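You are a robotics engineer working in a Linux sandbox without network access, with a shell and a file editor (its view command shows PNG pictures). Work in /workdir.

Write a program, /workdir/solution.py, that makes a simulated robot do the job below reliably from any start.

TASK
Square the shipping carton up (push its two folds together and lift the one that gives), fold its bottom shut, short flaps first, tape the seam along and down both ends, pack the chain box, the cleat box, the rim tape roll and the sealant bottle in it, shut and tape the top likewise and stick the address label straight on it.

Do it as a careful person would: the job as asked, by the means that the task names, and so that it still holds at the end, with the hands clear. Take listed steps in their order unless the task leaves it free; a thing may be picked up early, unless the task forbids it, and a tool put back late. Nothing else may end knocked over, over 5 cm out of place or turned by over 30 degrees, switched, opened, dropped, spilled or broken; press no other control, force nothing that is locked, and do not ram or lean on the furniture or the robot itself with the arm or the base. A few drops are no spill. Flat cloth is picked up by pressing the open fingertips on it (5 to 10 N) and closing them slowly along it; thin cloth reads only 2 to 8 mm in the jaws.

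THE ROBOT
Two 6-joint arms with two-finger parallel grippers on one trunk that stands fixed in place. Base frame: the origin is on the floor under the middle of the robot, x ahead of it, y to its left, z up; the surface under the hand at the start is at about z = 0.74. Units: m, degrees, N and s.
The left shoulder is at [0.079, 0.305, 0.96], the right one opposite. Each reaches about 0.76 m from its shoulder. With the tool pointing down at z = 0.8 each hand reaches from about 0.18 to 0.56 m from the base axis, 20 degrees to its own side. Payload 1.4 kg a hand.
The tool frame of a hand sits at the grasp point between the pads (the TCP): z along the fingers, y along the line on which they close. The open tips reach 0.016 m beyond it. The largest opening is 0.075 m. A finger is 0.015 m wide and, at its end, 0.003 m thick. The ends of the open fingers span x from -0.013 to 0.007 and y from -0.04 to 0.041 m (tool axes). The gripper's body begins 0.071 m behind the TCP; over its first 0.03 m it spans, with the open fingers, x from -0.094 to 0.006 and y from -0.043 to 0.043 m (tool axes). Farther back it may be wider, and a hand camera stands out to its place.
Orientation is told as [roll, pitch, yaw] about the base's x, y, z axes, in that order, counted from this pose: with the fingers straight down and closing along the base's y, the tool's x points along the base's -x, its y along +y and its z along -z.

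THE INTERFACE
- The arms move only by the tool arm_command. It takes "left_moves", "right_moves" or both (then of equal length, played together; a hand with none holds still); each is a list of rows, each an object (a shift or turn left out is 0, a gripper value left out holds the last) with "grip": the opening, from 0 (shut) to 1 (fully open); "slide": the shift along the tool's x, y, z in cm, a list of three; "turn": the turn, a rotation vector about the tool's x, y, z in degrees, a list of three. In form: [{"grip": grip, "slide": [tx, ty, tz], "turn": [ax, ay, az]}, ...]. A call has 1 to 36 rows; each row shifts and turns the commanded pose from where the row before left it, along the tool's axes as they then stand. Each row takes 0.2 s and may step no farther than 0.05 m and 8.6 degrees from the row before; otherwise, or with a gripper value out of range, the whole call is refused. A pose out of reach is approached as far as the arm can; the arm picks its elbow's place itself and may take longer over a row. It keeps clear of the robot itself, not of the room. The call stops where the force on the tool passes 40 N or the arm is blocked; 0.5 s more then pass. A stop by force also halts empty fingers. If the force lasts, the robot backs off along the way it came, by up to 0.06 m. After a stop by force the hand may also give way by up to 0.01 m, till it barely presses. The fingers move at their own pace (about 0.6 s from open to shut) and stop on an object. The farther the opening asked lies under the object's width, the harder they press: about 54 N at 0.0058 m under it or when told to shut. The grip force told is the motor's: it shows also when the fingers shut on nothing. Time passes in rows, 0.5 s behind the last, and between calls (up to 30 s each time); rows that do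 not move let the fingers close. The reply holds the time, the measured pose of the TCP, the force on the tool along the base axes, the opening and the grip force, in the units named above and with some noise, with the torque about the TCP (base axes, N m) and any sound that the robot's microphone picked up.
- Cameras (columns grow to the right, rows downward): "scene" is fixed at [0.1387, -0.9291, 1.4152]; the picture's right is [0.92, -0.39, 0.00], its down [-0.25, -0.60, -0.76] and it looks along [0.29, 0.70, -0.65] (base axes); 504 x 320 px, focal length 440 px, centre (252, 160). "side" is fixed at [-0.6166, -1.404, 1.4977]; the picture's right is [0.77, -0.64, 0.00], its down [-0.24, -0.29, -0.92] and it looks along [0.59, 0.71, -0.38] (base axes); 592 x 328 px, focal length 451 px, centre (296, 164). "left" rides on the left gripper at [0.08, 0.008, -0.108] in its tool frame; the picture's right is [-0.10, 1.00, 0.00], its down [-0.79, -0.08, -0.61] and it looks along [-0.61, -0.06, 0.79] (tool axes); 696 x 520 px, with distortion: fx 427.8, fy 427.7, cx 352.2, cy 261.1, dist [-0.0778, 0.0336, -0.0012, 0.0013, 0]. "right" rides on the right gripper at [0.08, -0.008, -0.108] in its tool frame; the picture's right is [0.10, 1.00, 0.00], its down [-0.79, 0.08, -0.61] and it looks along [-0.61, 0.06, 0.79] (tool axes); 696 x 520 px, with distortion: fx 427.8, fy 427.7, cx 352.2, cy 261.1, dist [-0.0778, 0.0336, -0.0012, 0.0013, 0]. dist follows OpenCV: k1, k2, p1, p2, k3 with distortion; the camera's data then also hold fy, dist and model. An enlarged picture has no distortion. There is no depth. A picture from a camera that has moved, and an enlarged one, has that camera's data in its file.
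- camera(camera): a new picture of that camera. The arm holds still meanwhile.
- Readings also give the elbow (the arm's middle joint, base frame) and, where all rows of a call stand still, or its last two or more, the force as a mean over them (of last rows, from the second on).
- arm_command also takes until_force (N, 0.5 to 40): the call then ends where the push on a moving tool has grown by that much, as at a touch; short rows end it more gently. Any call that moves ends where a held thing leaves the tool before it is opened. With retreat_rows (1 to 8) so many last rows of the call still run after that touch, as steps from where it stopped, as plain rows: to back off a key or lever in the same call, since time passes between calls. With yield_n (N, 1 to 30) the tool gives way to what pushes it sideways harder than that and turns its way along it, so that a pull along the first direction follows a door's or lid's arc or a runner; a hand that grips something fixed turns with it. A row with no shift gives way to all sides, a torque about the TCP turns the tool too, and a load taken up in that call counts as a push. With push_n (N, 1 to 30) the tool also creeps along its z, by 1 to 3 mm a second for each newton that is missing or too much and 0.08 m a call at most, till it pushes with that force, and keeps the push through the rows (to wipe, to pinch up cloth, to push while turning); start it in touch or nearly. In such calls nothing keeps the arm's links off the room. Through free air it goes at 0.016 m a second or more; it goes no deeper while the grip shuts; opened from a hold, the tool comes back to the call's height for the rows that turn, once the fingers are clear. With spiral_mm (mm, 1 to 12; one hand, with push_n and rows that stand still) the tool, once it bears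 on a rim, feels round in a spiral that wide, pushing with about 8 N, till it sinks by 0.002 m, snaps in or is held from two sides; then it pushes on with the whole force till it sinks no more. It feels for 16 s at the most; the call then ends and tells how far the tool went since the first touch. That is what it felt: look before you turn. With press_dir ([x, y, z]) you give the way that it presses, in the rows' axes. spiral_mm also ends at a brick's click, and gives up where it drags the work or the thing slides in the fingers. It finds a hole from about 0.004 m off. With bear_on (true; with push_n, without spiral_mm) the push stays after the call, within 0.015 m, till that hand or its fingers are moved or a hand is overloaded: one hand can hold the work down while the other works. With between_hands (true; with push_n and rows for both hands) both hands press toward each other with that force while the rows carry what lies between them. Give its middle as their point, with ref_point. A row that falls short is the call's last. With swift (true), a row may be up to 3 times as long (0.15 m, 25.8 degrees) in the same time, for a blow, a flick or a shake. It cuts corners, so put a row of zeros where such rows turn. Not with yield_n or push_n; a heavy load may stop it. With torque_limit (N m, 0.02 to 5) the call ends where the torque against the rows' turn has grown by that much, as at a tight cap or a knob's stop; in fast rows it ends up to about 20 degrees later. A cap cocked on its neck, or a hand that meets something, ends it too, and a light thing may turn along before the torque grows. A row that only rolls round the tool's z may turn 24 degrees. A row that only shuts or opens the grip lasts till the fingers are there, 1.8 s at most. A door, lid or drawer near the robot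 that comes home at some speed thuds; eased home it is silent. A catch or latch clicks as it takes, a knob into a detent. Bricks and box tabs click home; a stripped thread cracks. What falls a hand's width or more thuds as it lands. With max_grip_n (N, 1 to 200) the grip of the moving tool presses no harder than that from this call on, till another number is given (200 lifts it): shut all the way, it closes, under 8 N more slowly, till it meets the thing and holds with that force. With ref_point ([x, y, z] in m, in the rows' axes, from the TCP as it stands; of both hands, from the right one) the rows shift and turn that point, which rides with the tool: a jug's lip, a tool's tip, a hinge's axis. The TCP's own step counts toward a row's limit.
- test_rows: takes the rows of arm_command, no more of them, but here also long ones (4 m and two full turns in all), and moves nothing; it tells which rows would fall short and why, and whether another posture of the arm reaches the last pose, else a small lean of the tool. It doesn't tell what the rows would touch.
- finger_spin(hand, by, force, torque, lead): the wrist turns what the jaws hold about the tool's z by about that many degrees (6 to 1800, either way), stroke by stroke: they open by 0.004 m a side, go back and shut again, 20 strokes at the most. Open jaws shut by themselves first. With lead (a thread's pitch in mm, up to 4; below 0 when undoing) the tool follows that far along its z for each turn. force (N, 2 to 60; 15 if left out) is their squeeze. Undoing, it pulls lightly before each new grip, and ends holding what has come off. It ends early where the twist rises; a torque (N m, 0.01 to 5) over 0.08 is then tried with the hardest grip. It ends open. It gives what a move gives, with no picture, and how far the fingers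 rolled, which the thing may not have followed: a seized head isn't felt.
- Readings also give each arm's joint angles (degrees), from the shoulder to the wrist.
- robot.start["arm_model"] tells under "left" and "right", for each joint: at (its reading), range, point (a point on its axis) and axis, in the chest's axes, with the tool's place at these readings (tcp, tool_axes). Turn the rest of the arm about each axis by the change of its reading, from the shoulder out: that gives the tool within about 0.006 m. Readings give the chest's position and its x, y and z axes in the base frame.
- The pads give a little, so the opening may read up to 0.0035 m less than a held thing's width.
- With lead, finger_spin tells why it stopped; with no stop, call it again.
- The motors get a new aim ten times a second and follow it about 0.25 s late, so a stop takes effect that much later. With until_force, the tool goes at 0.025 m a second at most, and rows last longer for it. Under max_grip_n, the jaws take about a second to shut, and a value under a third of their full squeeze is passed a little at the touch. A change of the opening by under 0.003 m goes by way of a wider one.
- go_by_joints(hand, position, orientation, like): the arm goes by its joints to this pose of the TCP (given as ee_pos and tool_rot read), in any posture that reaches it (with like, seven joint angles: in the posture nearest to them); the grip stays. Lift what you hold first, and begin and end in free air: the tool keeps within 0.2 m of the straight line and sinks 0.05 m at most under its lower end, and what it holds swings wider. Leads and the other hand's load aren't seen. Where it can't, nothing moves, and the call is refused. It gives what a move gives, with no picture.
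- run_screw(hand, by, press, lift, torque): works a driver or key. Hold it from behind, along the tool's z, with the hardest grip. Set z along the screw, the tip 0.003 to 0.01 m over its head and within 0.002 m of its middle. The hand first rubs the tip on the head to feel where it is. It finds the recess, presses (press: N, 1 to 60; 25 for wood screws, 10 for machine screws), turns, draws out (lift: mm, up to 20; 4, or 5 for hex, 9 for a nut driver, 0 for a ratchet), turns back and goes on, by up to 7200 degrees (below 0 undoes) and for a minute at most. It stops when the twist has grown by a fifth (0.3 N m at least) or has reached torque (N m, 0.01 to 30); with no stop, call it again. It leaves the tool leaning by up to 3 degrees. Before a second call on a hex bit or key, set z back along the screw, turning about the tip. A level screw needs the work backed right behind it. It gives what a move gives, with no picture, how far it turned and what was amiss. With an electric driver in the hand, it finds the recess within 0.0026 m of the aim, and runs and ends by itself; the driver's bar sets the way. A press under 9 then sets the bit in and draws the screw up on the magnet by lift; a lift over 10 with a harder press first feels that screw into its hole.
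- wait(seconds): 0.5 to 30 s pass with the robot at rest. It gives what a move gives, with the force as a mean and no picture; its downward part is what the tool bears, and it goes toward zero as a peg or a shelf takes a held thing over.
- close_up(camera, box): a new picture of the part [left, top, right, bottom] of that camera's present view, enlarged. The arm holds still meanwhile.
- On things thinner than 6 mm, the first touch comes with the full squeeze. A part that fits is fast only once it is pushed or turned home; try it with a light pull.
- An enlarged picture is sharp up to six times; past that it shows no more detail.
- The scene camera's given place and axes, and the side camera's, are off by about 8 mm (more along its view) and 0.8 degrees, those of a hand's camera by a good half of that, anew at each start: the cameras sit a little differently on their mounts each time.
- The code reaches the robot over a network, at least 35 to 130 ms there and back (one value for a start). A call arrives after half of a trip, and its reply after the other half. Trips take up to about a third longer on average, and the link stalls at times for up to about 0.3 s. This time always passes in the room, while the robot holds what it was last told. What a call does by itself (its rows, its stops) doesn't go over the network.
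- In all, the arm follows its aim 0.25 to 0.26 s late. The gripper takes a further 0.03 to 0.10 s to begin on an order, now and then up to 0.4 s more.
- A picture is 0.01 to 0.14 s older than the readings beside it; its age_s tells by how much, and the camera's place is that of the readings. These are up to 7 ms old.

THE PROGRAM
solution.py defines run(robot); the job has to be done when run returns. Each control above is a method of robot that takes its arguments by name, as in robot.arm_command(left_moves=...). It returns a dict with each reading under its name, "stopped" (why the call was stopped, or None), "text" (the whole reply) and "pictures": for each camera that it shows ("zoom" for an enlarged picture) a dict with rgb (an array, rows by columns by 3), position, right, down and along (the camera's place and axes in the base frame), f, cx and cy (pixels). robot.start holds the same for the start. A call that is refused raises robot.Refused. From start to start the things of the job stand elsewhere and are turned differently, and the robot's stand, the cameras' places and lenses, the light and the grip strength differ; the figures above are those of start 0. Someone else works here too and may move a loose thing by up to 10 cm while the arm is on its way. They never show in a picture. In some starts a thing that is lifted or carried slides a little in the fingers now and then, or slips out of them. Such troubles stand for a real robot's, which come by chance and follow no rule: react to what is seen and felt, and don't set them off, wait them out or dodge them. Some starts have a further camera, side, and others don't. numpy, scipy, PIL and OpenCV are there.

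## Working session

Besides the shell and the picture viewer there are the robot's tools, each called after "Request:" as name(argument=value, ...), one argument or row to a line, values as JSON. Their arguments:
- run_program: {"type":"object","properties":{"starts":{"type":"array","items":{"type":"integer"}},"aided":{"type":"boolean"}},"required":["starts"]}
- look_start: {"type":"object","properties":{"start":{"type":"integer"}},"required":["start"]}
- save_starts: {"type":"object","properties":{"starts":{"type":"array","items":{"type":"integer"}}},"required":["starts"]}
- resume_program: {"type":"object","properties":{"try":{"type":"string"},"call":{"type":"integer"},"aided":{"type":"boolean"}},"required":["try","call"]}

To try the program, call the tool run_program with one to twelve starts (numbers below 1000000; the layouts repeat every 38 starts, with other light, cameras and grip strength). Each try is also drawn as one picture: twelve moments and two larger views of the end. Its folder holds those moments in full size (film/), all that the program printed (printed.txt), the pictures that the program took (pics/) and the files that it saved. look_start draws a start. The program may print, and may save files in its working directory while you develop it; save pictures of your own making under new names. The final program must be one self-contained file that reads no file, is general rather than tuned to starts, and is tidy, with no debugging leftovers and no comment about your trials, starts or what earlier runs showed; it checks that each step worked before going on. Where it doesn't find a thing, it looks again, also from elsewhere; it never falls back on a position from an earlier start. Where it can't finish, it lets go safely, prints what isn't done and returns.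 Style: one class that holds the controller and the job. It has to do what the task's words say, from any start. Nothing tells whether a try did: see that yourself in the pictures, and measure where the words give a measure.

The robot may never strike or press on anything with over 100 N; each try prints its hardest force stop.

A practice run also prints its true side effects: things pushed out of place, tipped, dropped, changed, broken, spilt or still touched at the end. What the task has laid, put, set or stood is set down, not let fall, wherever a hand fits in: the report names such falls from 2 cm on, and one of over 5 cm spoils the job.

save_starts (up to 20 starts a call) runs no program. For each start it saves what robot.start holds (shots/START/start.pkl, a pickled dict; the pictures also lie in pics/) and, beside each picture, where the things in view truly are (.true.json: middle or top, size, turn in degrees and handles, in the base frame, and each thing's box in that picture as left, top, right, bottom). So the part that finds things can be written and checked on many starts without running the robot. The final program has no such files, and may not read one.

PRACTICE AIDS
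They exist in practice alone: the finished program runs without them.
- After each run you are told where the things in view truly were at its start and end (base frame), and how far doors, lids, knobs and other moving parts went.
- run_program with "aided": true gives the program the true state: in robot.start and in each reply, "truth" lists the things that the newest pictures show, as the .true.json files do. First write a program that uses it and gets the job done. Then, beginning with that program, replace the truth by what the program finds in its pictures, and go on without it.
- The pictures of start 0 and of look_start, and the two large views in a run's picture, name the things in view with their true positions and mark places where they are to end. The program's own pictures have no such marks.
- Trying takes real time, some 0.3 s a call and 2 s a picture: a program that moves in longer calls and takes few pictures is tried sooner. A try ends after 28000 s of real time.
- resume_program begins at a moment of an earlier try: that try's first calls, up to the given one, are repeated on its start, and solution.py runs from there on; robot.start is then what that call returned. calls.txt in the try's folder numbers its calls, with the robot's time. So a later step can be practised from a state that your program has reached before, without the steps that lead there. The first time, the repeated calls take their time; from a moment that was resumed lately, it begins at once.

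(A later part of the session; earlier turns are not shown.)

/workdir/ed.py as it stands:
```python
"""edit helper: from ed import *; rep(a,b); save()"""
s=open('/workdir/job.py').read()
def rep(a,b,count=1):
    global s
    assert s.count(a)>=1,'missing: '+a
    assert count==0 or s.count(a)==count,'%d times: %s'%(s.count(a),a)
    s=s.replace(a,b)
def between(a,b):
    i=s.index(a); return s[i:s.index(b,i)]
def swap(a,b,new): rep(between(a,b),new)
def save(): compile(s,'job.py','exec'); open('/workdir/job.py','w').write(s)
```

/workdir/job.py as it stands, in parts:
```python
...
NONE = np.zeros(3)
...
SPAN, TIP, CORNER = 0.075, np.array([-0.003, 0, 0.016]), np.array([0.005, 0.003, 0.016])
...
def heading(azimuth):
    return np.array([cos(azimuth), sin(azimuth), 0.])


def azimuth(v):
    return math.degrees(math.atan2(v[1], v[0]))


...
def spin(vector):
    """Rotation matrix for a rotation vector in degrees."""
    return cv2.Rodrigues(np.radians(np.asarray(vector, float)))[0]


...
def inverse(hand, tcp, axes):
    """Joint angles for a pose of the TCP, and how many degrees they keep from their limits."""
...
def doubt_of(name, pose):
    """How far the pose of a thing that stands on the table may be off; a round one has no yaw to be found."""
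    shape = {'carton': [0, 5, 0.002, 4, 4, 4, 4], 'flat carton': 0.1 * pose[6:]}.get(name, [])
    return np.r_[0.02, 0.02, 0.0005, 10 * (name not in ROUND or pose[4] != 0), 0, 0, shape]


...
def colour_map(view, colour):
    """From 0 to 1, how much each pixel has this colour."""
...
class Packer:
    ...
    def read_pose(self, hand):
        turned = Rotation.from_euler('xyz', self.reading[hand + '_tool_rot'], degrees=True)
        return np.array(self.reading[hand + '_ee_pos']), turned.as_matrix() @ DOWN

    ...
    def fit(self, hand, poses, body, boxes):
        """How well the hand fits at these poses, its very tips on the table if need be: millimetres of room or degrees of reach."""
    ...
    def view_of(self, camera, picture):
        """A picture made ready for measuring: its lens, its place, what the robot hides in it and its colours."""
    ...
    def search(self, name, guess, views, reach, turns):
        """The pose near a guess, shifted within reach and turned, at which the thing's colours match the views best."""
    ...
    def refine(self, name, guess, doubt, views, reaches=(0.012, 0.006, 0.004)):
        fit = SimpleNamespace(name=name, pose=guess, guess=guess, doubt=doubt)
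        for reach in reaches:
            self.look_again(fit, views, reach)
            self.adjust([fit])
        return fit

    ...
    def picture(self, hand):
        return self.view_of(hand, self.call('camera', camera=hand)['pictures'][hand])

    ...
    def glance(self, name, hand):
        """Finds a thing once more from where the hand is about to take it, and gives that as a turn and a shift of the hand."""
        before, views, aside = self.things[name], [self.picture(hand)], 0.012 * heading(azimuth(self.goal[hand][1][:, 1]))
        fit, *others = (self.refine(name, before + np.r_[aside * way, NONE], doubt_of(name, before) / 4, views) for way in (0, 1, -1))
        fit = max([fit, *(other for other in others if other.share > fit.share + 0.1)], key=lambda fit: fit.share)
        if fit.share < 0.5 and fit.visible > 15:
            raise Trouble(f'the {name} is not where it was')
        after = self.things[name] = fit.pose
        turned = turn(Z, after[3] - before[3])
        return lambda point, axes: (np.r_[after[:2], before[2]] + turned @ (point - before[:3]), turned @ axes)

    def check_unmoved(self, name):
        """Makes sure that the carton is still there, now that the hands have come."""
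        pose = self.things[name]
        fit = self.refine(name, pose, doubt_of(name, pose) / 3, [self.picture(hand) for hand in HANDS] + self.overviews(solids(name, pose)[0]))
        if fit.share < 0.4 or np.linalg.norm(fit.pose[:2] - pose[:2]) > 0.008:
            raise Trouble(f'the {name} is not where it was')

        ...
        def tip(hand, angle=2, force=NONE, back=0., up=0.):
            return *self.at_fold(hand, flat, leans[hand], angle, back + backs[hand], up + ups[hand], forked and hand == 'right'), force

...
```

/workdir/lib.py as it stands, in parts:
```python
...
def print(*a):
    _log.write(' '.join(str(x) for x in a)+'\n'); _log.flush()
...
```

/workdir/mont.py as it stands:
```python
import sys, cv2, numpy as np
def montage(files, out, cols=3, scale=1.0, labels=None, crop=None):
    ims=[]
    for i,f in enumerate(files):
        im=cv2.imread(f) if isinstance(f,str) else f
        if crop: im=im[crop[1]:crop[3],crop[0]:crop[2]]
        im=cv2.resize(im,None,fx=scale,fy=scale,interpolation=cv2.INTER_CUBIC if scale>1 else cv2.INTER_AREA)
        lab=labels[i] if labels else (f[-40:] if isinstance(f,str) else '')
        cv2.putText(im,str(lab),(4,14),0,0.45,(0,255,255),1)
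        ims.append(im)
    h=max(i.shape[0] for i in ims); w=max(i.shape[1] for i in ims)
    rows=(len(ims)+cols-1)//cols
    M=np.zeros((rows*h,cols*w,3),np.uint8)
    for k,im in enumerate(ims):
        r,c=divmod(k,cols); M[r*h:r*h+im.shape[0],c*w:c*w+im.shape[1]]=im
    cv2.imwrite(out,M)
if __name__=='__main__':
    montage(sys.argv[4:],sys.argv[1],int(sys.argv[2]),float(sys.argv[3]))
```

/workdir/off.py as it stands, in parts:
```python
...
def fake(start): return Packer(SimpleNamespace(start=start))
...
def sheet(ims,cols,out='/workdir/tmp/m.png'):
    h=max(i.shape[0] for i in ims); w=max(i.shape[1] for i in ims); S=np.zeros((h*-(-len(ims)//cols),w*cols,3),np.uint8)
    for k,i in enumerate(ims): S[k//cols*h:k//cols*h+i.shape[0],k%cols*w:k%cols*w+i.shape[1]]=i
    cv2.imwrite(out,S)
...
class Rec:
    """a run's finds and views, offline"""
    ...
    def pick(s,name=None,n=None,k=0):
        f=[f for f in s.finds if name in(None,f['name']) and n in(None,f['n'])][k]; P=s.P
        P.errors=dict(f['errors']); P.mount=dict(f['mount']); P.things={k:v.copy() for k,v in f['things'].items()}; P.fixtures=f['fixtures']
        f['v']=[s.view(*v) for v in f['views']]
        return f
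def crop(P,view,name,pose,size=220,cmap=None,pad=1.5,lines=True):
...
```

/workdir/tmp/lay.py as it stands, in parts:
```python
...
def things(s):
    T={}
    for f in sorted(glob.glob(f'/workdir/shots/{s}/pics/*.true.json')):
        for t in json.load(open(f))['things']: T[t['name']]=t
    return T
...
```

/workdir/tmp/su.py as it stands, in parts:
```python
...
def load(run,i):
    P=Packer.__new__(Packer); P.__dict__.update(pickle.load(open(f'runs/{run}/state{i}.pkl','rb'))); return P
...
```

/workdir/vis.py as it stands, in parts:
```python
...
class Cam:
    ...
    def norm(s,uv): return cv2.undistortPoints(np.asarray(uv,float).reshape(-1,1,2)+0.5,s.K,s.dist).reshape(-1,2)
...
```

```bash
cd /workdir
ls runs/086_start232/pics | tail -14; tail -22 runs/086_start232/calls.txt | tr '\n' ';'; echo; for s in 236 239; do grep -n -B3 -A1 ' wait' runs/086_start$s/calls.txt | grep -B3 -A1 wait | awk '{print $2,$4}' | tr '\n' ' ' | cut -c1-10; grep go_by runs/086_start$s/calls.txt | tr '\n' ';'; echo; done; cat off.py | head -50
```

```text
796_right.json
796_right.png
797_zoom.json
797_zoom.png
798_zoom.json
798_zoom.png
802_left.json
802_left.png
803_zoom.json
803_zoom.png
804_zoom.json
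804_zoom.png
811_right.json
811_right.png
733 1787.5 s camera;734 1795.4 s arm_command;735 1797.2 s arm_command;736 1798.2 s arm_command;737 1798.3 s camera;738 1798.5 s close_up;739 1798.6 s close_up;740 1806.7 s arm_command;741 1808.5 s arm_command;742 1811.4 s arm_command;743 1811.5 s camera;744 1811.6 s close_up;745 1811.8 s close_up;746 1819.8 s arm_command;747 1820.6 s arm_command;748 1821.6 s arm_command;749 1829.7 s arm_command;750 1834.3 s arm_command;751 1834.3 s camera;752 1835.2 s arm_command;753 1843.5 s arm_command;754 1848.1 s arm_command;
241.9 arm_
306 685.9 s go_by_joints;309 696.7 s go_by_joints;396 897.8 s go_by_joints;398 903.9 s go_by_joints;
289.5 arm_
756 1569.9 s go_by_joints;759 1579.9 s go_by_joints;
"""offline helpers"""
import sys,pickle,time,json,glob; sys.path.insert(0,'/workdir'); sys.path.insert(0,'/workdir/tmp')
from job import *
from lay import things
np.set_printoptions(precision=4,suppress=True,linewidth=200)
def fake(start): return Packer(SimpleNamespace(start=start))
def draw(P,view,items,scale=1,cmap=None):
    im=view.rgb[...,::-1].copy() if cmap is None else np.dstack([(colour_map(view,cmap)*255).astype(np.uint8)]*3)
    for c in cv2.findContours(255-view.free,cv2.RETR_LIST,cv2.CHAIN_APPROX_NONE)[0]: cv2.polylines(im,[c],True,(255,255,0),1)
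    for name,pose in items:
        pl=P.camera_place(view); cs,parts=solids(name,pose); r=render(view.free.shape,pixels(view,pl,cs),cs,parts,pl[0])
        for c in cv2.findContours((r==2).astype(np.uint8),cv2.RETR_LIST,cv2.CHAIN_APPROX_NONE)[0]: cv2.polylines(im,[c],True,(255,0,255),1)
        for p in P.sight(name,pose,view,.004,P.obstacles(name)).at: cv2.circle(im,tuple(np.round(p).astype(int)),1,(0,255,0),-1)
    return cv2.resize(im,None,fx=scale,fy=scale,interpolation=cv2.INTER_AREA)
def sheet(ims,cols,out='/workdir/tmp/m.png'):
    h=max(i.shape[0] for i in ims); w=max(i.shape[1] for i in ims); S=np.zeros((h*-(-len(ims)//cols),w*cols,3),np.uint8)
    for k,i in enumerate(ims): S[k//cols*h:k//cols*h+i.shape[0],k%cols*w:k%cols*w+i.shape[1]]=i
    cv2.imwrite(out,S)
def loads(path):
    out=[]
    with open(path,'rb') as f:
        while True:
            try: out.append(pickle.load(f))
            except EOFError: return out
class Rec:
    """a run's finds and views, offline"""
    def __init__(s,run):
        s.d=f'/workdir/runs/{run}'; s.finds=loads(s.d+'/finds.pkl'); s.metas=loads(s.d+'/views.pkl'); st=int(run.split('start')[1])
        try: s.start=pickle.load(open(s.d+'/start.pkl','rb'))
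        except FileNotFoundError: s.start=pickle.load(open(f'/workdir/shots/{st}/start.pkl','rb'))
        s.P=fake(s.start); files=sorted(glob.glob(f'{s.d}/pics/*.png'),key=lambda f:int(f.split('/')[-1].split('_')[0])); files=[f for f in files if '/000_' not in f]
        s.metas=[m for k,m in enumerate(s.metas) if sum(o[0]==m[0] for o in s.metas)==1]; s.files=files
    def view(s,n,cam):
        P=s.P
        if n==0: P.reading=s.start; return P.view_of(cam,s.start['pictures'][cam])
        k=[k for k,m in enumerate(s.metas) if m[0]==n and m[1]==cam][0]; _,_,meta,P.reading=s.metas[k]
        f=sorted(glob.glob(f'{s.d}/pics/*.png'),key=lambda f:int(f.split('/')[-1].split('_')[0]))[k-len(s.metas)]
        return P.view_of(cam,dict(meta,rgb=cv2.imread(f)[...,::-1].copy()))
    def pick(s,name=None,n=None,k=0):
        f=[f for f in s.finds if name in(None,f['name']) and n in(None,f['n'])][k]; P=s.P
        P.errors=dict(f['errors']); P.mount=dict(f['mount']); P.things={k:v.copy() for k,v in f['things'].items()}; P.fixtures=f['fixtures']
        f['v']=[s.view(*v) for v in f['views']]
        return f
def crop(P,view,name,pose,size=220,cmap=None,pad=1.5,lines=True):
    pl=P.camera_place(view); cs,parts=solids(name,pose); sp=pixels(view,pl,cs); H,W=view.free.shape
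    c=(sp.max(0)+sp.min(0))/2; half=max(np.ptp(sp,axis=0).max()/2*pad,12)
    if not(0<c[0]<W and 0<c[1]<H): return None
    k=size/2/half; M=np.array([[k,0,size/2-k*c[0]],[0,k,size/2-k*c[1]]])
    src=view.rgb[...,::-1].copy() if cmap is None else np.dstack([(colour_map(view,cmap)*255).astype(np.uint8)]*3)
    im=cv2.warpAffine(src,M,(size,size),flags=cv2.INTER_LINEAR); T=lambda p:p@M[:,:2].T+M[:,2]
```

```bash
cd /workdir && cd runs/086_start232/pics && python3 /workdir/mont.py /workdir/tmp/m.png 3 0.6 796_right.png 797_zoom.png 798_zoom.png 802_left.png 803_zoom.png 811_right.png; cd /workdir; python3 -c "
import json;d=json.load(open('runs/086_start232/pics/811_right.json'));print({k:d[k] for k in d if k in('position','along')})"; sed -n '/^    def view_of/,/^    def look_for/p' job.py | sed -n '/^    def sight(/,/^    def calibrate/p' | head -110
```

```text
{'position': [0.3326, 0.1893, 0.9903], 'along': [-0.5094, 0.0203, -0.8602]}
    def sight(self, name, pose, view, reach, boxes):
        """Finds the thing's outline in a view, within reach (metres) of where this pose would put it and not behind the boxes."""
        place = self.camera_place(view)
        corners, parts = solids(name, pose)
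        spots = pixels(view, place, corners)
        scale = view.focal[0] / np.linalg.norm(pose[:3] - place[0])
        image = render(view.free.shape, spots, corners, parts, place[0])
        pieces = [(0, 1, 0.5)]
        for a, b, _ in (part for part in parts if part[2]):
            hull = a + cv2.convexHull(spots[a:b].astype(np.float32), returnPoints=False)[:, 0]
            for i, j in zip(hull, np.roll(hull, -1)):
                count = int(min(np.linalg.norm(spots[j] - spots[i]) / 7 + 0.7, 60))
                pieces += [(i, j, (k + 0.5) / count) for k in range(count)]
        first, second, share = (np.array(column) for column in zip(*pieces))
        mix = np.zeros((len(share), len(corners)))
        mix[range(len(share)), first], mix[range(len(share)), second] = 1 - share, share
        at, normals = pixels(view, place, mix @ corners), (spots[second] - spots[first]) @ [[0, -1], [1, 0]]
        normals /= np.linalg.norm(normals, axis=1, keepdims=True) + 1e-9
        span = max(reach * scale, 2.5)
        steps = np.arange(-int(2 * span) - 4, int(2 * span) + 5) / 2
        lines = at[:, None] + normals[:, None] * steps[:, None]
        shown = sample(image, at[:, None] + normals[:, None] * [[-1.5], [2]]) == 2
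        free = sample(view.free, lines) > 250
        visible = shown[:, 0] & ~shown[:, 1] & free[:, np.abs(steps) <= 3].all(1)
        if boxes and visible.any():
            visible[visible] = ~hidden(mix[visible] @ corners, place[0], boxes)
        if not visible.any():
            return SimpleNamespace(view=view, at=[], visible=0)
        slope = -gaussian_filter1d(sample(colour_map(view, SHAPES[name][0]), lines), 2, axis=1, order=1, mode='nearest')
        slope *= cv2.erode(free.astype(np.uint8), np.ones((1, 7))) * (np.abs(steps) <= span)
        best = np.clip((slope * np.exp(-0.5 * (steps / span) ** 2)).argmax(1), 2, len(steps) - 3)
        peak = np.take_along_axis(slope, best[:, None] + np.arange(-2, 3), 1).clip(1e-9) ** 2
        found = visible & (peak[:, 2] > 0.035 ** 2)
        at = at + normals * (steps[best] + peak @ np.arange(-2, 3) / peak.sum(1) / 2)[:, None]
        return SimpleNamespace(view=view, place=place, mix=mix[found], at=at[found], normals=normals[found], visible=visible.sum(),
                               noise=max(span / 5, 0.001 * scale, 0.7))

    def adjust(self, fits, cameras=()):
        """Fits the poses of things, and the models of these cameras, to the outlines seen; notes how sure and how good each fit is."""
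        def misses(values):
            *poses, rest = np.split(values, ends)
            errors = dict(zip(cameras, rest.reshape(-1, 15)))
            places = {key: self.camera_place(view, errors[view.camera]) for key, view in views.items() if view.camera in errors}
            shapes = [solids(fit.name, pose)[0] for fit, pose in zip(fits, poses)]
            return [np.concatenate([NONE[:0], *(((pixels(s.view, places.get(id(s.view), s.place), s.mix @ corners) - s.at) * s.normals).sum(1)
                                                / s.noise for s in fit.sights if len(s.at))]) for fit, corners in zip(fits, shapes)]

        views, ends = {id(s.view): s.view for fit in fits for s in fit.sights}, np.cumsum([len(fit.pose) for fit in fits])
        values = np.concatenate([fit.pose for fit in fits] + [self.errors[camera] for camera in cameras])
        usual = np.concatenate([fit.guess for fit in fits] + [np.zeros(15 * len(cameras))])
        spread = np.concatenate([fit.doubt for fit in fits] + [ARM_DOUBT if camera in HANDS else FIXED_DOUBT for camera in cameras])
        units = np.diag(spread)[spread > 0]
        for lenience in (30, 8, 3, 1.5) if cameras and len(fits) == 1 else (3, 1.5):
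            miss = np.concatenate(misses(values))
            slopes = np.array([np.concatenate(misses(values + 0.001 * u)) - miss for u in units]) / 0.001
            weights = 0.25 / (1 + (miss / lenience) ** 2) ** 2
            spreads = np.linalg.inv(slopes * weights @ slopes.T + np.eye(len(units)))
            values = values - spreads @ (slopes @ (weights * miss) + (values - usual)[spread > 0] / spread[spread > 0]) @ units
        self.errors.update(zip(cameras, values[ends[-1]:].reshape(-1, 15)))
        for fit, pose, unsure, miss in zip(fits, np.split(values, ends), np.split(np.diag(units.T @ spreads @ units) ** 0.5, ends), misses(values)):
            fit.pose, fit.unsure, fit.visible = pose, max(unsure[:2]), sum(s.visible for s in fit.sights)
            fit.share = (np.abs(miss) < 3).sum() / max(fit.visible, 12)

    def look_again(self, fit, views, reach):
        boxes = self.obstacles(fit.name) if fit.name != 'fingers' else None
        fit.sights = [self.sight(fit.name, fit.pose, view, reach, boxes) for view in views]

    def refine(self, name, guess, doubt, views, reaches=(0.012, 0.006, 0.004)):
        fit = SimpleNamespace(name=name, pose=guess, guess=guess, doubt=doubt)
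        for reach in reaches:
            self.look_again(fit, views, reach)
            self.adjust([fit])
        return fit

    def find_fingers(self, hand, picture):
        """Works out from where its own fingers show how a hand's camera sits on its mount."""
        view = self.view_of(hand, picture)
        view.joints, view.free[:round(len(view.free) * 0.74)] = None, 255
        fit = self.refine('fingers', np.r_[np.zeros(6), self.opening(hand)], np.r_[[0.005] * 3, np.zeros(4)], [view],
                          (0.015, 0.012, 0.006, 0.003, 0.002, 0.001))
        self.mount[hand] = -fit.pose[:3]

    def calibrate(self, pose, views):
```

View /workdir/tmp/m.png

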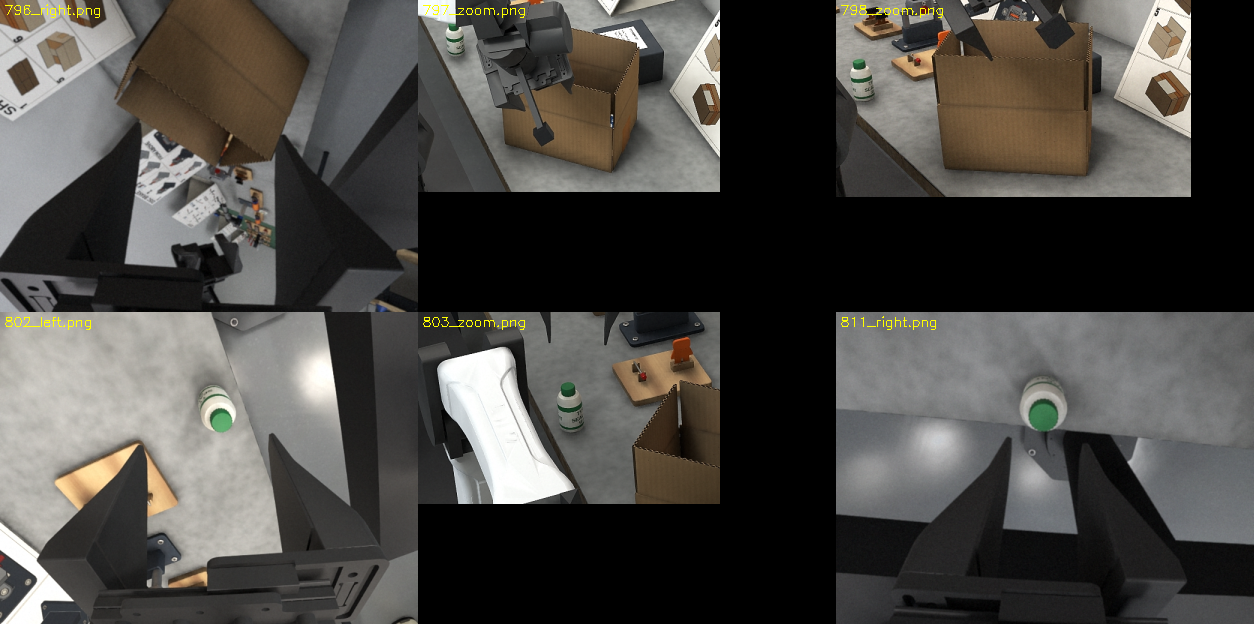

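```bash
cd /workdir && sed -n '/^    def view_of/,/^    def picture/p' job.py; cat runs/086_start232/pics/811_right.json | tr -d ' \n' | cut -c1-600; echo; cat > tmp/bo.py <<'E'
from off import *
S=pickle.load(open('shots/4/start.pkl','rb')); P=fake(S)
d=json.load(open('runs/086_start232/pics/811_right.json')); rgb=cv2.imread('runs/086_start232/pics/811_right.png')[...,::-1].copy()
pic=dict(S['pictures']['right']); pic.update({k:d[k] for k in d if k in pic}); pic['rgb']=rgb
P.reading=dict(S); P.reading['right_grip_width']=.038
v=P.view_of('right',pic); v.joints=None; v.position=np.array(d['position']); v.axes=np.array([d['right'],d['down'],d['along']]).T
name='sealant bottle'
g=colour_map(v,'green')>.4; g=cv2.erode(g.astype(np.uint8),np.ones((7,7))); c=np.argwhere(g).mean(0)[::-1]
ray=v.axes@np.r_[(c-v.centre)/v.focal,1]; p=v.position+ray*(.812-v.position[2])/ray[2]; print(c,p)
pose=np.r_[p[:2],.777,0,0,0]
for dz in(0,.005,-.005,.01,-.01):
  v.position=np.array(d['position'])+Z*dz; p=v.position+ray*(.812-v.position[2])/ray[2]; pose=np.r_[p[:2],.777,0,0,0]
  f=P.refine(name,pose,doubt_of(name,pose)/4,[v]); print(dz,f.pose,f.share,f.visible)
  if dz==0: ims=[crop(P,v,name,f.pose,400),crop(P,v,name,f.pose,400,'green')]
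sheet(ims,2)
E
./py tmp/bo.py
```

```text
    def view_of(self, camera, picture):
        """A picture made ready for measuring: its lens, its place, what the robot hides in it and its colours."""
        view = SimpleNamespace(
            camera=camera, rgb=picture['rgb'], position=np.array(picture['position']), joints=None,
            axes=Rotation.from_matrix(np.column_stack([picture[k] for k in ('right', 'down', 'along')])).as_matrix(),
            focal=np.array([picture['f'], picture.get('fy', picture['f'])]), centre=np.array([picture['cx'], picture['cy']]) - 0.5,
            distortion=picture.get('dist', [0] * 4)[:4], free=np.full(picture['rgb'].shape[:2], 255, np.uint8))
        if camera in HANDS:
            tcp, axes = self.read_pose(camera)
            view.position, view.axes = (view.position - tcp) @ axes + self.mount[camera], axes.T @ view.axes
            for part in finger_shape(self.opening(camera))[0]:
                paint(view.free, pixels(view, (view.position, view.axes), part), 0)
            view.joints, view.free = inverse(camera, tcp, axes)[0], cv2.erode(view.free, np.ones((9, 9)))
            view.free[round(len(view.free) * 0.77):] = 0
        place = self.camera_place(view)
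        rim = np.array([place[1] @ heading(a) for a in range(0, 360, 45)])
        for hand in set(HANDS) - {camera}:
            q = self.joints(hand)
            balls = self.balls(hand, q, hand_balls(self.opening(hand)))
            for group in *np.split(balls, [15, 30, 42, 46, 51, 53]), *np.split(pillar(hand, q)[[0, 1, 1, -1]], 2):
                group = group[(group[:, :3] - place[0]) @ place[1][:, 2] > 0.02]
                if len(group):
                    paint(view.free, pixels(view, place, (group[:, None, :3] + (group[:, 3, None, None] + 0.008) * rim).reshape(-1, 3)), 0)
        logs = np.log(cv2.GaussianBlur(view.rgb.astype(np.float32), (0, 0), 0.7) + 5)
        tint = np.array([logs[..., 0] - logs[..., 1], logs[..., 2] - logs[..., 1]])
        grey = (np.hypot(*tint) < 0.27) & (view.free > 0) & (logs[..., 1] > 3.7) & (logs.max(2) < 5.5)
        view.tint = (tint - np.median(tint[:, grey], axis=1)[:, None, None] if grey.any() else tint).astype(np.float16)
        spots = pixels(view, place, block(np.arange(0.32, 0.58, 0.005), np.arange(-0.6, 0.5, 0.005), [TABLE]))[None]
        table = sample(view.rgb, spots)[sample(grey.astype(np.uint8), spots) > 0]
        view.brightness = float(np.median(table if len(table) > 50 else view.rgb))
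        return view

    def search(self, name, guess, views, reach, turns):
        """The pose near a guess, shifted within reach and turned, at which the thing's colours match the views best."""
        corners = solids(name, guess)[0]
        size = np.linalg.norm(corners - guess[:3], axis=1).max()
        cell = max(size / 25, 0.003)
        height, half = (corners[:, 2].max() * 2 + corners[:, 2].min()) / 3, int((size * 1.5 + 0.02) / cell)
        steps = np.arange(-half - int(reach / cell), half + int(reach / cell) + 1) * cell
        plane = block(guess[0] + steps, guess[1] + steps, [height]).reshape(len(steps), -1, 3)
        scores, witnesses = np.zeros((len(turns), len(steps) - 2 * half, len(steps) - 2 * half)), 2
        shapes = [solids(name, np.r_[guess[:3], guess[3] + by, guess[4:]]) for by in turns]
        for view in views:
            place = self.camera_place(view)
            spots = pixels(view, place, plane)
            free = sample(view.free, spots) > 200
            seen = (sample(colour_map(view, SHAPES[name][0]), spots) - 0.3) * free
            witnesses = witnesses + cv2.blur(free.astype(np.float32), (half, half))[half:-half, half:-half]
            for score, (corners, parts) in zip(scores, shapes if free.any() else []):
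                rays = corners - place[0]
                shadow = place[0] + rays * (height - place[0][2]) / np.minimum(rays[:, 2:], -0.02)
                image = render((2 * half + 1,) * 2, (shadow - guess[:3])[:, 1::-1] / cell + half, corners, parts, place[0])
                inside = (image == 2).astype(np.float32)
                around = np.maximum(cv2.dilate(inside, np.ones((7, 7))), image == 1) - inside
                weights = inside / max(inside.sum(), 1) - 0.8 * around / max(around.sum(), 1)
                score += cv2.matchTemplate(seen.astype(np.float32), weights.astype(np.float32), cv2.TM_CCORR)
        k, i, j = np.unravel_index((scores / witnesses).argmax(), scores.shape)
        return np.r_[guess[0] + steps[i + half], guess[1] + steps[j + half], guess[2], guess[3] + turns[k], guess[4:]]

    def search_card(self, guess, views, reach):
        """The pose near a guess at which the leaning card's foot and sides stand out best."""
        steps, turns, scores = np.arange(-reach, reach, 0.01), range(-15, 16, 5), 0
        places = guess[:3] + block(steps, steps, [0])
        for view, (out, sign) in itertools.product(views, ((-0.009, 1), (0.009, -1))):
            white = (colour_map(view, 'white') - 0.5) * (view.free > 0)
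            rim = np.vstack([block([-out], np.linspace(-0.2, 0.2, 8), [0]), block((0.02, 0.06, 0.1, 0.14), (0.21 + out, -0.21 - out), [0])])
            rims = np.vstack([rim @ axes_of(np.r_[NONE, by, guess[4:]]).T for by in turns])
            scores = scores + sign * sample(white, pixels(view, self.camera_place(view), places[:, None] + rims))
        i, k = divmod(scores.reshape(-1, len(rim)).sum(1).argmax(), len(turns))
        return np.r_[places[i], turns[k], guess[4:]]

    def sight(self, name, pose, view, reach, boxes):
        """Finds the thing's outline in a view, within reach (metres) of where this pose would put it and not behind the boxes."""
        place = self.camera_place(view)
        corners, parts = solids(name, pose)
        spots = pixels(view, place, corners)
        scale = view.focal[0] / np.linalg.norm(pose[:3] - place[0])
        image = render(view.free.shape, spots, corners, parts, place[0])
        pieces = [(0, 1, 0.5)]
        for a, b, _ in (part for part in parts if part[2]):
            hull = a + cv2.convexHull(spots[a:b].astype(np.float32), returnPoints=False)[:, 0]
            for i, j in zip(hull, np.roll(hull, -1)):
                count = int(min(np.linalg.norm(spots[j] - spots[i]) / 7 + 0.7, 60))
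                pieces += [(i, j, (k + 0.5) / count) for k in range(count)]
        first, second, share = (np.array(column) for column in zip(*pieces))
        mix = np.zeros((len(share), len(corners)))
        mix[range(len(share)), first], mix[range(len(share)), second] = 1 - share, share
        at, normals = pixels(view, place, mix @ corners), (spots[second] - spots[first]) @ [[0, -1], [1, 0]]
        normals /= np.linalg.norm(normals, axis=1, keepdims=True) + 1e-9
        span = max(reach * scale, 2.5)
        steps = np.arange(-int(2 * span) - 4, int(2 * span) + 5) / 2
        lines = at[:, None] + normals[:, None] * steps[:, None]
        shown = sample(image, at[:, None] + normals[:, None] * [[-1.5], [2]]) == 2
        free = sample(view.free, lines) > 250
        visible = shown[:, 0] & ~shown[:, 1] & free[:, np.abs(steps) <= 3].all(1)
        if boxes and visible.any():
            visible[visible] = ~hidden(mix[visible] @ corners, place[0], boxes)
        if not visible.any():
            return SimpleNamespace(view=view, at=[], visible=0)
        slope = -gaussian_filter1d(sample(colour_map(view, SHAPES[name][0]), lines), 2, axis=1, order=1, mode='nearest')
        slope *= cv2.erode(free.astype(np.uint8), np.ones((1, 7))) * (np.abs(steps) <= span)
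        best = np.clip((slope * np.exp(-0.5 * (steps / span) ** 2)).argmax(1), 2, len(steps) - 3)
        peak = np.take_along_axis(slope, best[:, None] + np.arange(-2, 3), 1).clip(1e-9) ** 2
        found = visible & (peak[:, 2] > 0.035 ** 2)
        at = at + normals * (steps[best] + peak @ np.arange(-2, 3) / peak.sum(1) / 2)[:, None]
        return SimpleNamespace(view=view, place=place, mix=mix[found], at=at[found], normals=normals[found], visible=visible.sum(),
                               noise=max(span / 5, 0.001 * scale, 0.7))

    def adjust(self, fits, cameras=()):
        """Fits the poses of things, and the models of these cameras, to the outlines seen; notes how sure and how good each fit is."""
        def misses(values):
            *poses, rest = np.split(values, ends)
            errors = dict(zip(cameras, rest.reshape(-1, 15)))
            places = {key: self.camera_place(view, errors[view.camera]) for key, view in views.items() if view.camera in errors}
            shapes = [solids(fit.name, pose)[0] for fit, pose in zip(fits, poses)]
            return [np.concatenate([NONE[:0], *(((pixels(s.view, places.get(id(s.view), s.place), s.mix @ corners) - s.at) * s.normals).sum(1)
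                                                / s.noise for s in fit.sights if len(s.at))]) for fit, corners in zip(fits, shapes)]

        views, ends = {id(s.view): s.view for fit in fits for s in fit.sights}, np.cumsum([len(fit.pose) for fit in fits])
        values = np.concatenate([fit.pose for fit in fits] + [self.errors[camera] for camera in cameras])
        usual = np.concatenate([fit.guess for fit in fits] + [np.zeros(15 * len(cameras))])
        spread = np.concatenate([fit.doubt for fit in fits] + [ARM_DOUBT if camera in HANDS else FIXED_DOUBT for camera in cameras])
        units = np.diag(spread)[spread > 0]
        for lenience in (30, 8, 3, 1.5) if cameras and len(fits) == 1 else (3, 1.5):
            miss = np.concatenate(misses(values))
            slopes = np.array([np.concatenate(misses(values + 0.001 * u)) - miss for u in units]) / 0.001
            weights = 0.25 / (1 + (miss / lenience) ** 2) ** 2
            spreads = np.linalg.inv(slopes * weights @ slopes.T + np.eye(len(units)))
            values = values - spreads @ (slopes @ (weights * miss) + (values - usual)[spread > 0] / spread[spread > 0]) @ units
        self.errors.update(zip(cameras, values[ends[-1]:].reshape(-1, 15)))
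        for fit, pose, unsure, miss in zip(fits, np.split(values, ends), np.split(np.diag(units.T @ spreads @ units) ** 0.5, ends), misses(values)):
            fit.pose, fit.unsure, fit.visible = pose, max(unsure[:2]), sum(s.visible for s in fit.sights)
            fit.share = (np.abs(miss) < 3).sum() / max(fit.visible, 12)

    def look_again(self, fit, views, reach):
        boxes = self.obstacles(fit.name) if fit.name != 'fingers' else None
        fit.sights = [self.sight(fit.name, fit.pose, view, reach, boxes) for view in views]

    def refine(self, name, guess, doubt, views, reaches=(0.012, 0.006, 0.004)):
        fit = SimpleNamespace(name=name, pose=guess, guess=guess, doubt=doubt)
        for reach in reaches:
            self.look_again(fit, views, reach)
            self.adjust([fit])
        return fit

    def find_fingers(self, hand, picture):
        """Works out from where its own fingers show how a hand's camera sits on its mount."""
        view = self.view_of(hand, picture)
        view.joints, view.free[:round(len(view.free) * 0.74)] = None, 255
        fit = self.refine('fingers', np.r_[np.zeros(6), self.opening(hand)], np.r_[[0.005] * 3, np.zeros(4)], [view],
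                          (0.015, 0.012, 0.006, 0.003, 0.002, 0.001))
        self.mount[hand] = -fit.pose[:3]

    def calibrate(self, pose, views):
        """Works out from views of the flat carton how the arms and cameras differ from what they tell."""
        flat = SimpleNamespace(name='flat carton', pose=pose, guess=pose, doubt=np.array([0.05, 0.05, 0, 10, 0, 0, 0]))
        for reach in (0.12, 0.06, 0.06):
            flat.sights = []
            for view in views:
                own = self.search(flat.name, flat.pose, [view], reach, range(-12, 13, 3))
                own = self.refine(flat.name, own, np.array([0.03, 0.03, 0.02, 6, 6, 6, 0]), [view], (0.03, 0.02, 0.012, 0.006, 0.003))
                flat.sights += own.sights * bool(own.share > 0.55)
            self.adjust([flat], tuple(self.errors))
            self.look_again(flat, views, 0.005)
            self.adjust([flat], tuple(self.errors))
        return flat

    def recalibrate(self, views):
        """Makes the models of the arms and cameras agree on all things in these views."""
        fits = [SimpleNamespace(name=name, pose=pose, guess=pose, doubt=doubt_of(name, pose)) for name, pose in self.things.items()]
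        for reach in (0.008, 0.005, 0.004):
            for fit in fits:
                self.look_again(fit, views, reach)
            self.adjust(fits, tuple(self.errors))
        self.things = {fit.name: fit.pose for fit in fits}
        self.goal = {hand: (*self.pose(hand), NONE) for hand in HANDS}

    # ---- looking for things ----

    def picture(self, hand):
{"position":[0.3326,0.1893,0.9903],"right":[0.0823,-0.9939,-0.0722],"down":[-0.8565,-0.1076,0.5048],"along":[-0.5094,0.0203,-0.8602],"f":427.8,"cx":352.2,"cy":261.1,"fy":427.7,"dist":[-0.0778,0.0336,-0.0012,0.0013,0],"model":"radial","age_s":0.027}

[345.3524 172.1218] [0.2709 0.1999 0.812 ]
0 [0.2701 0.2002 0.777  0.     0.     0.    ] 0.8529411764705882 34
0.005 [0.2685 0.2007 0.777  0.     0.     0.    ] 0.8181818181818182 33
-0.005 [0.2716 0.1998 0.777  0.     0.     0.    ] 0.8484848484848485 33
0.01 [0.2671 0.2011 0.777  0.     0.     0.    ] 0.8181818181818182 33
-0.01 [0.2732 0.1995 0.777  0.     0.     0.    ] 0.8235294117647058 34
```

View /workdir/tmp/m.png

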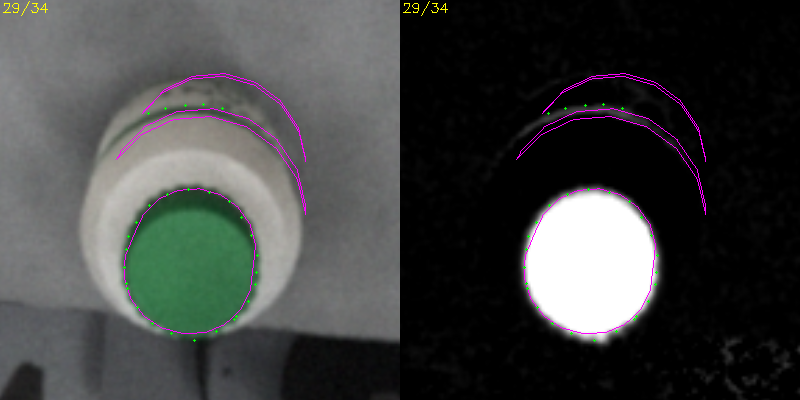

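```bash
cd /workdir && cat > tmp/bo2.py <<'E'
from off import *
S=pickle.load(open('shots/4/start.pkl','rb')); P=fake(S); v0=P.view_of('right',S['pictures']['right'])
for f in sorted(glob.glob('runs/086_start232/pics/*_right.png'),key=lambda f:int(f.split('/')[-1].split('_')[0]))[-40:]:
    d=json.load(open(f[:-3]+'json')); 
    if d['position'][1]<.1: continue
    rgb=cv2.imread(f)[...,::-1].copy(); pic=dict(S['pictures']['right']); pic.update({k:d[k] for k in d if k in pic}); pic['rgb']=rgb
    v=P.view_of('right',pic); A=np.array([d['right'],d['down'],d['along']]).T; R=A@v0.axes.T; tcp=d['position']-R@v0.position
    g=cv2.erode((colour_map(v,'green')>.4).astype(np.uint8),np.ones((7,7)))
    if not g.any(): continue
    c=np.argwhere(g).mean(0)[::-1]; ray=A@np.r_[(c-v.centre)/v.focal,1]; tip=tcp+R@TIP
    print(f[-13:],'tip',tip,'q',np.round(inverse('right',tcp,R)[0]),'cap px',np.round(c),'area',g.sum(),'cap-tip',np.round(1000*(d['position']+ray*(tip[2]-.05+.01-d['position'][2])/ray[2]-tip)))
E
./py tmp/bo2.py; sed -n '/^    def find(/,/^    def look_for/p' job.py; grep -h 'glance' runs/082_*/log.txt | sed 's/.*glance //' | awk '{print}' | python3 -c "
import sys,re,numpy as np
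e=[(np.hypot(*map(int,re.search(r'err \[(\S+) (\S+)',l).groups())),l.strip()) for l in sys.stdin if 'err' in l]
print(len(e)); [print(x[1]) for x in sorted(e)[-8:]]"
```

```text
575_right.png tip [0.2873 0.1034 0.8179] q [53. 42. 83. 50. 83. 99.] cap px [594.  21.] area 3726 cap-tip [ 13. 113. -40.]
611_right.png tip [0.2639 0.1922 0.859 ] q [  73.   55.   49.   69.   95. -106.] cap px [341. 167.] area 1451 cap-tip [ 10.   7. -40.]
633_right.png tip [0.2681 0.1941 0.8563] q [  73.   57.   47.   70.   95. -106.] cap px [344. 179.] area 1500 cap-tip [  5.   6. -40.]
656_right.png tip [0.2672 0.1939 0.8568] q [  73.   57.   47.   70.   95. -106.] cap px [342. 179.] area 1475 cap-tip [  5.   6. -40.]
677_right.png tip [0.2672 0.1928 0.854 ] q [  73.   57.   47.   70.   95. -106.] cap px [340. 178.] area 1547 cap-tip [  5.   7. -40.]
699_right.png tip [0.2667 0.1935 0.8587] q [  73.   56.   48.   70.   95. -106.] cap px [344. 173.] area 1454 cap-tip [  7.   6. -40.]
721_right.png tip [0.2653 0.1963 0.8606] q [  73.   57.   45.   71.   95. -106.] cap px [349. 172.] area 1414 cap-tip [  8.   4. -40.]
743_right.png tip [0.2668 0.1946 0.8568] q [  73.   57.   47.   70.   95. -106.] cap px [346. 176.] area 1490 cap-tip [  6.   5. -40.]
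764_right.png tip [0.2666 0.194  0.8578] q [  73.   57.   47.   70.   96. -106.] cap px [344. 175.] area 1461 cap-tip [  7.   5. -40.]
785_right.png tip [0.2669 0.193  0.8594] q [  73.   56.   48.   70.   95. -106.] cap px [342. 174.] area 1436 cap-tip [  7.   7. -40.]
811_right.png tip [0.2649 0.1945 0.8575] q [  73.   57.   47.   70.   95. -106.] cap px [345. 172.] area 1470 cap-tip [  8.   5. -40.]
    def find(self, name, views, guesses, reach=0.12, swing=180):
        """Looks for a thing in these views, around the guesses at its pose, and notes where it is; tells whether it was found."""
        best = None
        for rank, guess in enumerate(guesses):
            doubt = doubt_of(name, guess)
            if name == 'card':
                searched = self.search_card(guess, views, reach)
            else:
                searched = self.search(name, guess, views, reach, range(-swing, swing + 1, 6) if doubt[3] else [0])
                searched = self.search(name, searched, views, 0.04, range(-6, 7, 3) if doubt[3] else [0])
            for start in [guess, searched] + ([searched + np.r_[NONE, 180, 0, 0]] if name.endswith('box') else []):
                fit = self.refine(name, start, doubt, views)
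                fit.worth = fit.share - (fit.unsure > 0.003) - bool(rank) * (0.1 if name in GOODS else 0.02)
                best = fit if best is None or fit.worth > best.worth else best
            if best.share > 0.85 and name != 'carton':
                break
        if best.share < 0.55 or best.unsure > 0.003:
            return False
        self.things[name] = best.pose
        self.lost.discard(name)
        return True

    def look_for(self, name, guesses=None, swing=180):
322
rim tape roll 1v 1.00/62 u0.5 [381 43 754] 120  err [9 3 1] 0.0
chain box 1v 0.44/98 u0.5 [409 7 754] -30  err [-2 -12 0] 0.1
cleat box 1v 0.51/73 u0.6 [354 292 753] 1  err [2 12 0] 0.6
address label 1v 0.67/60 u2.5 [621 16 813] -84  err [9 9 -2] 1.8
address label 1v 0.68/69 u1.1 [721 20 813] -82  err [11 8 -2] 1.1
chain box 1v 0.54/99 u1.7 [571 14 754] 5  err [7 12 0] 0.1
address label 1v 0.65/69 u1.5 [558 72 812] -81  err [14 3 -3] 0.6
address label 1v 0.70/74 u2.8 [599 14 813] -85  err [-14 6 -2] 1.1
```

```bash
cd /workdir && cat >> tmp/bo.py <<'E'
print()
A0=v.axes.copy(); c0=np.array(d['position']); p=c0+ray*(.812-c0[2])/ray[2]; pose=np.r_[p[:2],.777,0,0,0]; ims=[]
for a in(-6,-3,0,3,6):
    row=[]
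    for b in(-6,-3,0,3,6):
        T=spin([a,b,0]); v.axes=T@A0; v.position=p+T@(c0-p)
        f=P.refine(name,pose,doubt_of(name,pose)/4,[v]); row.append('%.2f/%d'%(f.share,f.visible))
    print(a,row)
v.axes,v.position=A0,c0
for dx in(-.016,-.012,-.008,-.004,0,.004,.008,.012,.016):
    print(dx,['%.2f'%P.refine(name,pose+np.r_[dx,dy,np.zeros(4)],doubt_of(name,pose)/4,[v]).share for dy in(-.016,-.012,-.008,-.004,0,.004,.008,.012,.016)])
E
./py tmp/bo.py | tail -15
```

```text
-6 ['0.93/28', '0.97/31', '0.79/34', '0.79/38', '0.72/39']
-3 ['0.90/29', '0.88/32', '0.83/30', '0.80/35', '0.70/40']
0 ['0.93/28', '0.85/34', '0.85/34', '0.79/34', '0.72/40']
3 ['0.90/29', '0.81/32', '0.72/36', '0.74/38', '0.72/40']
6 ['0.83/29', '0.75/32', '0.72/36', '0.71/38', '0.62/40']
-0.016 ['0.03', '0.05', '0.21', '0.26', '0.34', '0.35', '0.30', '0.29', '0.05']
-0.012 ['0.03', '0.14', '0.26', '0.24', '0.35', '0.34', '0.32', '0.34', '0.18']
-0.008 ['0.06', '0.06', '0.16', '0.80', '0.83', '0.83', '0.15', '0.14', '0.06']
-0.004 ['0.05', '0.09', '0.85', '0.85', '0.85', '0.82', '0.83', '0.14', '0.03']
0 ['0.00', '0.06', '0.85', '0.82', '0.85', '0.85', '0.85', '0.12', '0.00']
0.004 ['0.00', '0.09', '0.80', '0.82', '0.85', '0.81', '0.81', '0.18', '0.06']
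0.008 ['0.00', '0.03', '0.07', '0.84', '0.84', '0.84', '0.10', '0.03', '0.00']
0.012 ['0.00', '0.00', '0.03', '0.09', '0.17', '0.16', '0.17', '0.00', '0.00']
0.016 ['0.00', '0.00', '0.00', '0.10', '0.23', '0.16', '0.12', '0.00', '0.00']
```

```bash
cd /workdir && cat > e1.py <<'E'
from ed import *
rep("""        before, views, aside = self.things[name], [self.picture(hand)], 0.012 * heading(azimuth(self.goal[hand][1][:, 1]))
        fit, *others = (self.refine(name, before + np.r_[aside * way, NONE], doubt_of(name, before) / 4, views) for way in (0, 1, -1))
""","""        before, views, aside = self.things[name], [self.picture(hand)], azimuth(self.goal[hand][1][:, 1])
        shifts = [0.012 * ring * heading(aside + angle) for ring in range(1, 2 + bool(self.failures)) for angle in range(0, 360, 60 // ring)]
        fit, *others = (self.refine(name, before + np.r_[by, NONE], doubt_of(name, before) / 4, views) for by in (NONE, *shifts))
""")
rep("""        if fit.share < 0.5 and fit.visible > 15:""","""        if fit.share < 0.5 - 0.04 * self.failures and fit.visible > 15:""")
rep("""        if fit.share < 0.4 or np.linalg.norm(fit.pose[:2] - pose[:2]) > 0.008:""","""        if fit.share < 0.4 - 0.04 * self.failures or np.linalg.norm(fit.pose[:2] - pose[:2]) > 0.008 + 0.001 * self.failures:""")
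save()
E
python3 e1.py; cat > tmp/gl.py <<'E'
from off import *
n=0
for d in sys.argv[1:]:
    R=Rec(d[5:]); P=R.P; seen=set()
    for f in R.finds:
        if len(f['views'])==1 and f['args']==() and f['n'] not in seen and f['name'] in f['things'] and (f['guesses'][0]==f['things'][f['name']]).all():
            seen.add(f['n'])
            try: f=R.pick(f['name'],f['n'],[i for i,g in enumerate([g for g in R.finds if g['name']==f['name'] and g['n']==f['n']]) if g is f][0])
            except IndexError: continue
            name,b,v=f['name'],f['guesses'][0],f['v']; aside=azimuth(P.read_pose(v[0].camera)[1][:,1]); res=[]
            fits={(r,a):P.refine(name,b+np.r_[.012*r*heading(aside+a),NONE],doubt_of(name,b)/4,v) for r in(0,1,2) for a in (range(0,360,60//r) if r else [0])}
            f0=fits[0,0]
            for keys in([(1,0),(1,180)],[k for k in fits if k[0]==1],list(fits)):
                res.append(max([f0,*(fits[k] for k in keys if fits[k].share>f0.share+.1)],key=lambda f:f.share))
            n+=1
            if max(np.linalg.norm(r.pose[:2]-res[0].pose[:2]) for r in res)>.0015 or res[0].share<.6:
                t=f['truth'].get({'tape gun':'red tape gun'}.get(name,name))
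                print(d[-3:],f['n'],name,*['%.2f/%d %s'%(r.share,r.visible,np.round(1000*(r.pose[:2]-b[:2])).astype(int)) for r in res],flush=True)
print(n)
E
for g in "20*" "21[2-4]" "21[5-7]" "21[89]" "22*"; do ./py tmp/gl.py runs/082_start$g & done; wait
sed -n '283,310p' runs/086_start236/calls.txt | awk '{printf "%s:%s:%s ",$1,$2,substr($4,1,3)}'; echo; sed -n '372,400p' runs/086_start236/calls.txt | awk '{printf "%s:%s:%s ",$1,$2,substr($4,1,3)}'; echo;  sed -n '725,760p' runs/086_start239/calls.txt | awk '{printf "%s:%s:%s ",$1,$2,substr($4,1,3)}'
```

```text
220 655 rim tape roll 0.80/60 [3 0] 0.80/60 [3 2] 0.80/60 [3 2]
16
222 121 chain box 0.49/102 [8 6] 0.49/102 [8 6] 0.49/102 [8 6]
30
31
41
42
283:633.4:arm 284:638.4:arm 285:642.6:arm 286:646.8:arm 287:649.7:arm 288:651.4:arm 289:655.3:arm 290:659.5:arm 291:660.5:arm 292:661.3:arm 293:662.0:arm 294:664.4:arm 295:666.0:wai 296:668.2:arm 297:669.1:arm 298:670.1:arm 299:671.1:arm 300:672.0:arm 301:673.2:arm 302:674.2:arm 303:675.1:arm 304:683.0:arm 305:685.1:arm 306:685.9:go_ 307:693.9:arm 308:695.9:arm 309:696.7:go_ 310:697.5:arm 
372:838.8:arm 373:840.2:arm 374:844.2:arm 375:848.0:arm 376:850.4:arm 377:852.3:arm 378:854.9:arm 379:855.7:arm 380:857.5:arm 381:858.8:arm 382:860.0:arm 383:861.8:arm 384:863.0:arm 385:865.9:arm 386:868.5:arm 387:871.6:arm 388:879.4:arm 389:881.5:arm 390:890.3:arm 391:891.9:wai 392:893.2:arm 393:894.9:wai 394:896.3:arm 395:897.1:arm 396:897.8:go_ 397:903.1:arm 398:903.9:go_ 399:904.7:arm 400:906.1:arm 
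725:1515.0:arm 726:1515.7:arm 727:1515.8:cam 728:1517.4:arm 729:1519.2:arm 730:1522.3:arm 731:1523.9:arm 732:1525.6:arm 733:1526.6:arm 734:1529.5:arm 735:1531.3:arm 736:1533.6:arm 737:1535.8:arm 738:1536.5:arm 739:1538.7:arm 740:1540.0:arm 741:1541.8:arm 742:1543.8:arm 743:1547.1:arm 744:1548.7:wai 745:1550.4:arm 746:1551.4:arm 747:1552.3:arm 748:1553.1:arm 749:1554.6:wai 750:1555.6:arm 751:1556.5:arm 752:1557.5:arm 753:1558.4:arm 754:1566.2:arm 755:1569.2:arm 756:1569.9:go_ 757:1577.8:arm 758:1579.2:arm 759:1579.9:go_ 760:1580.7:arm 
```

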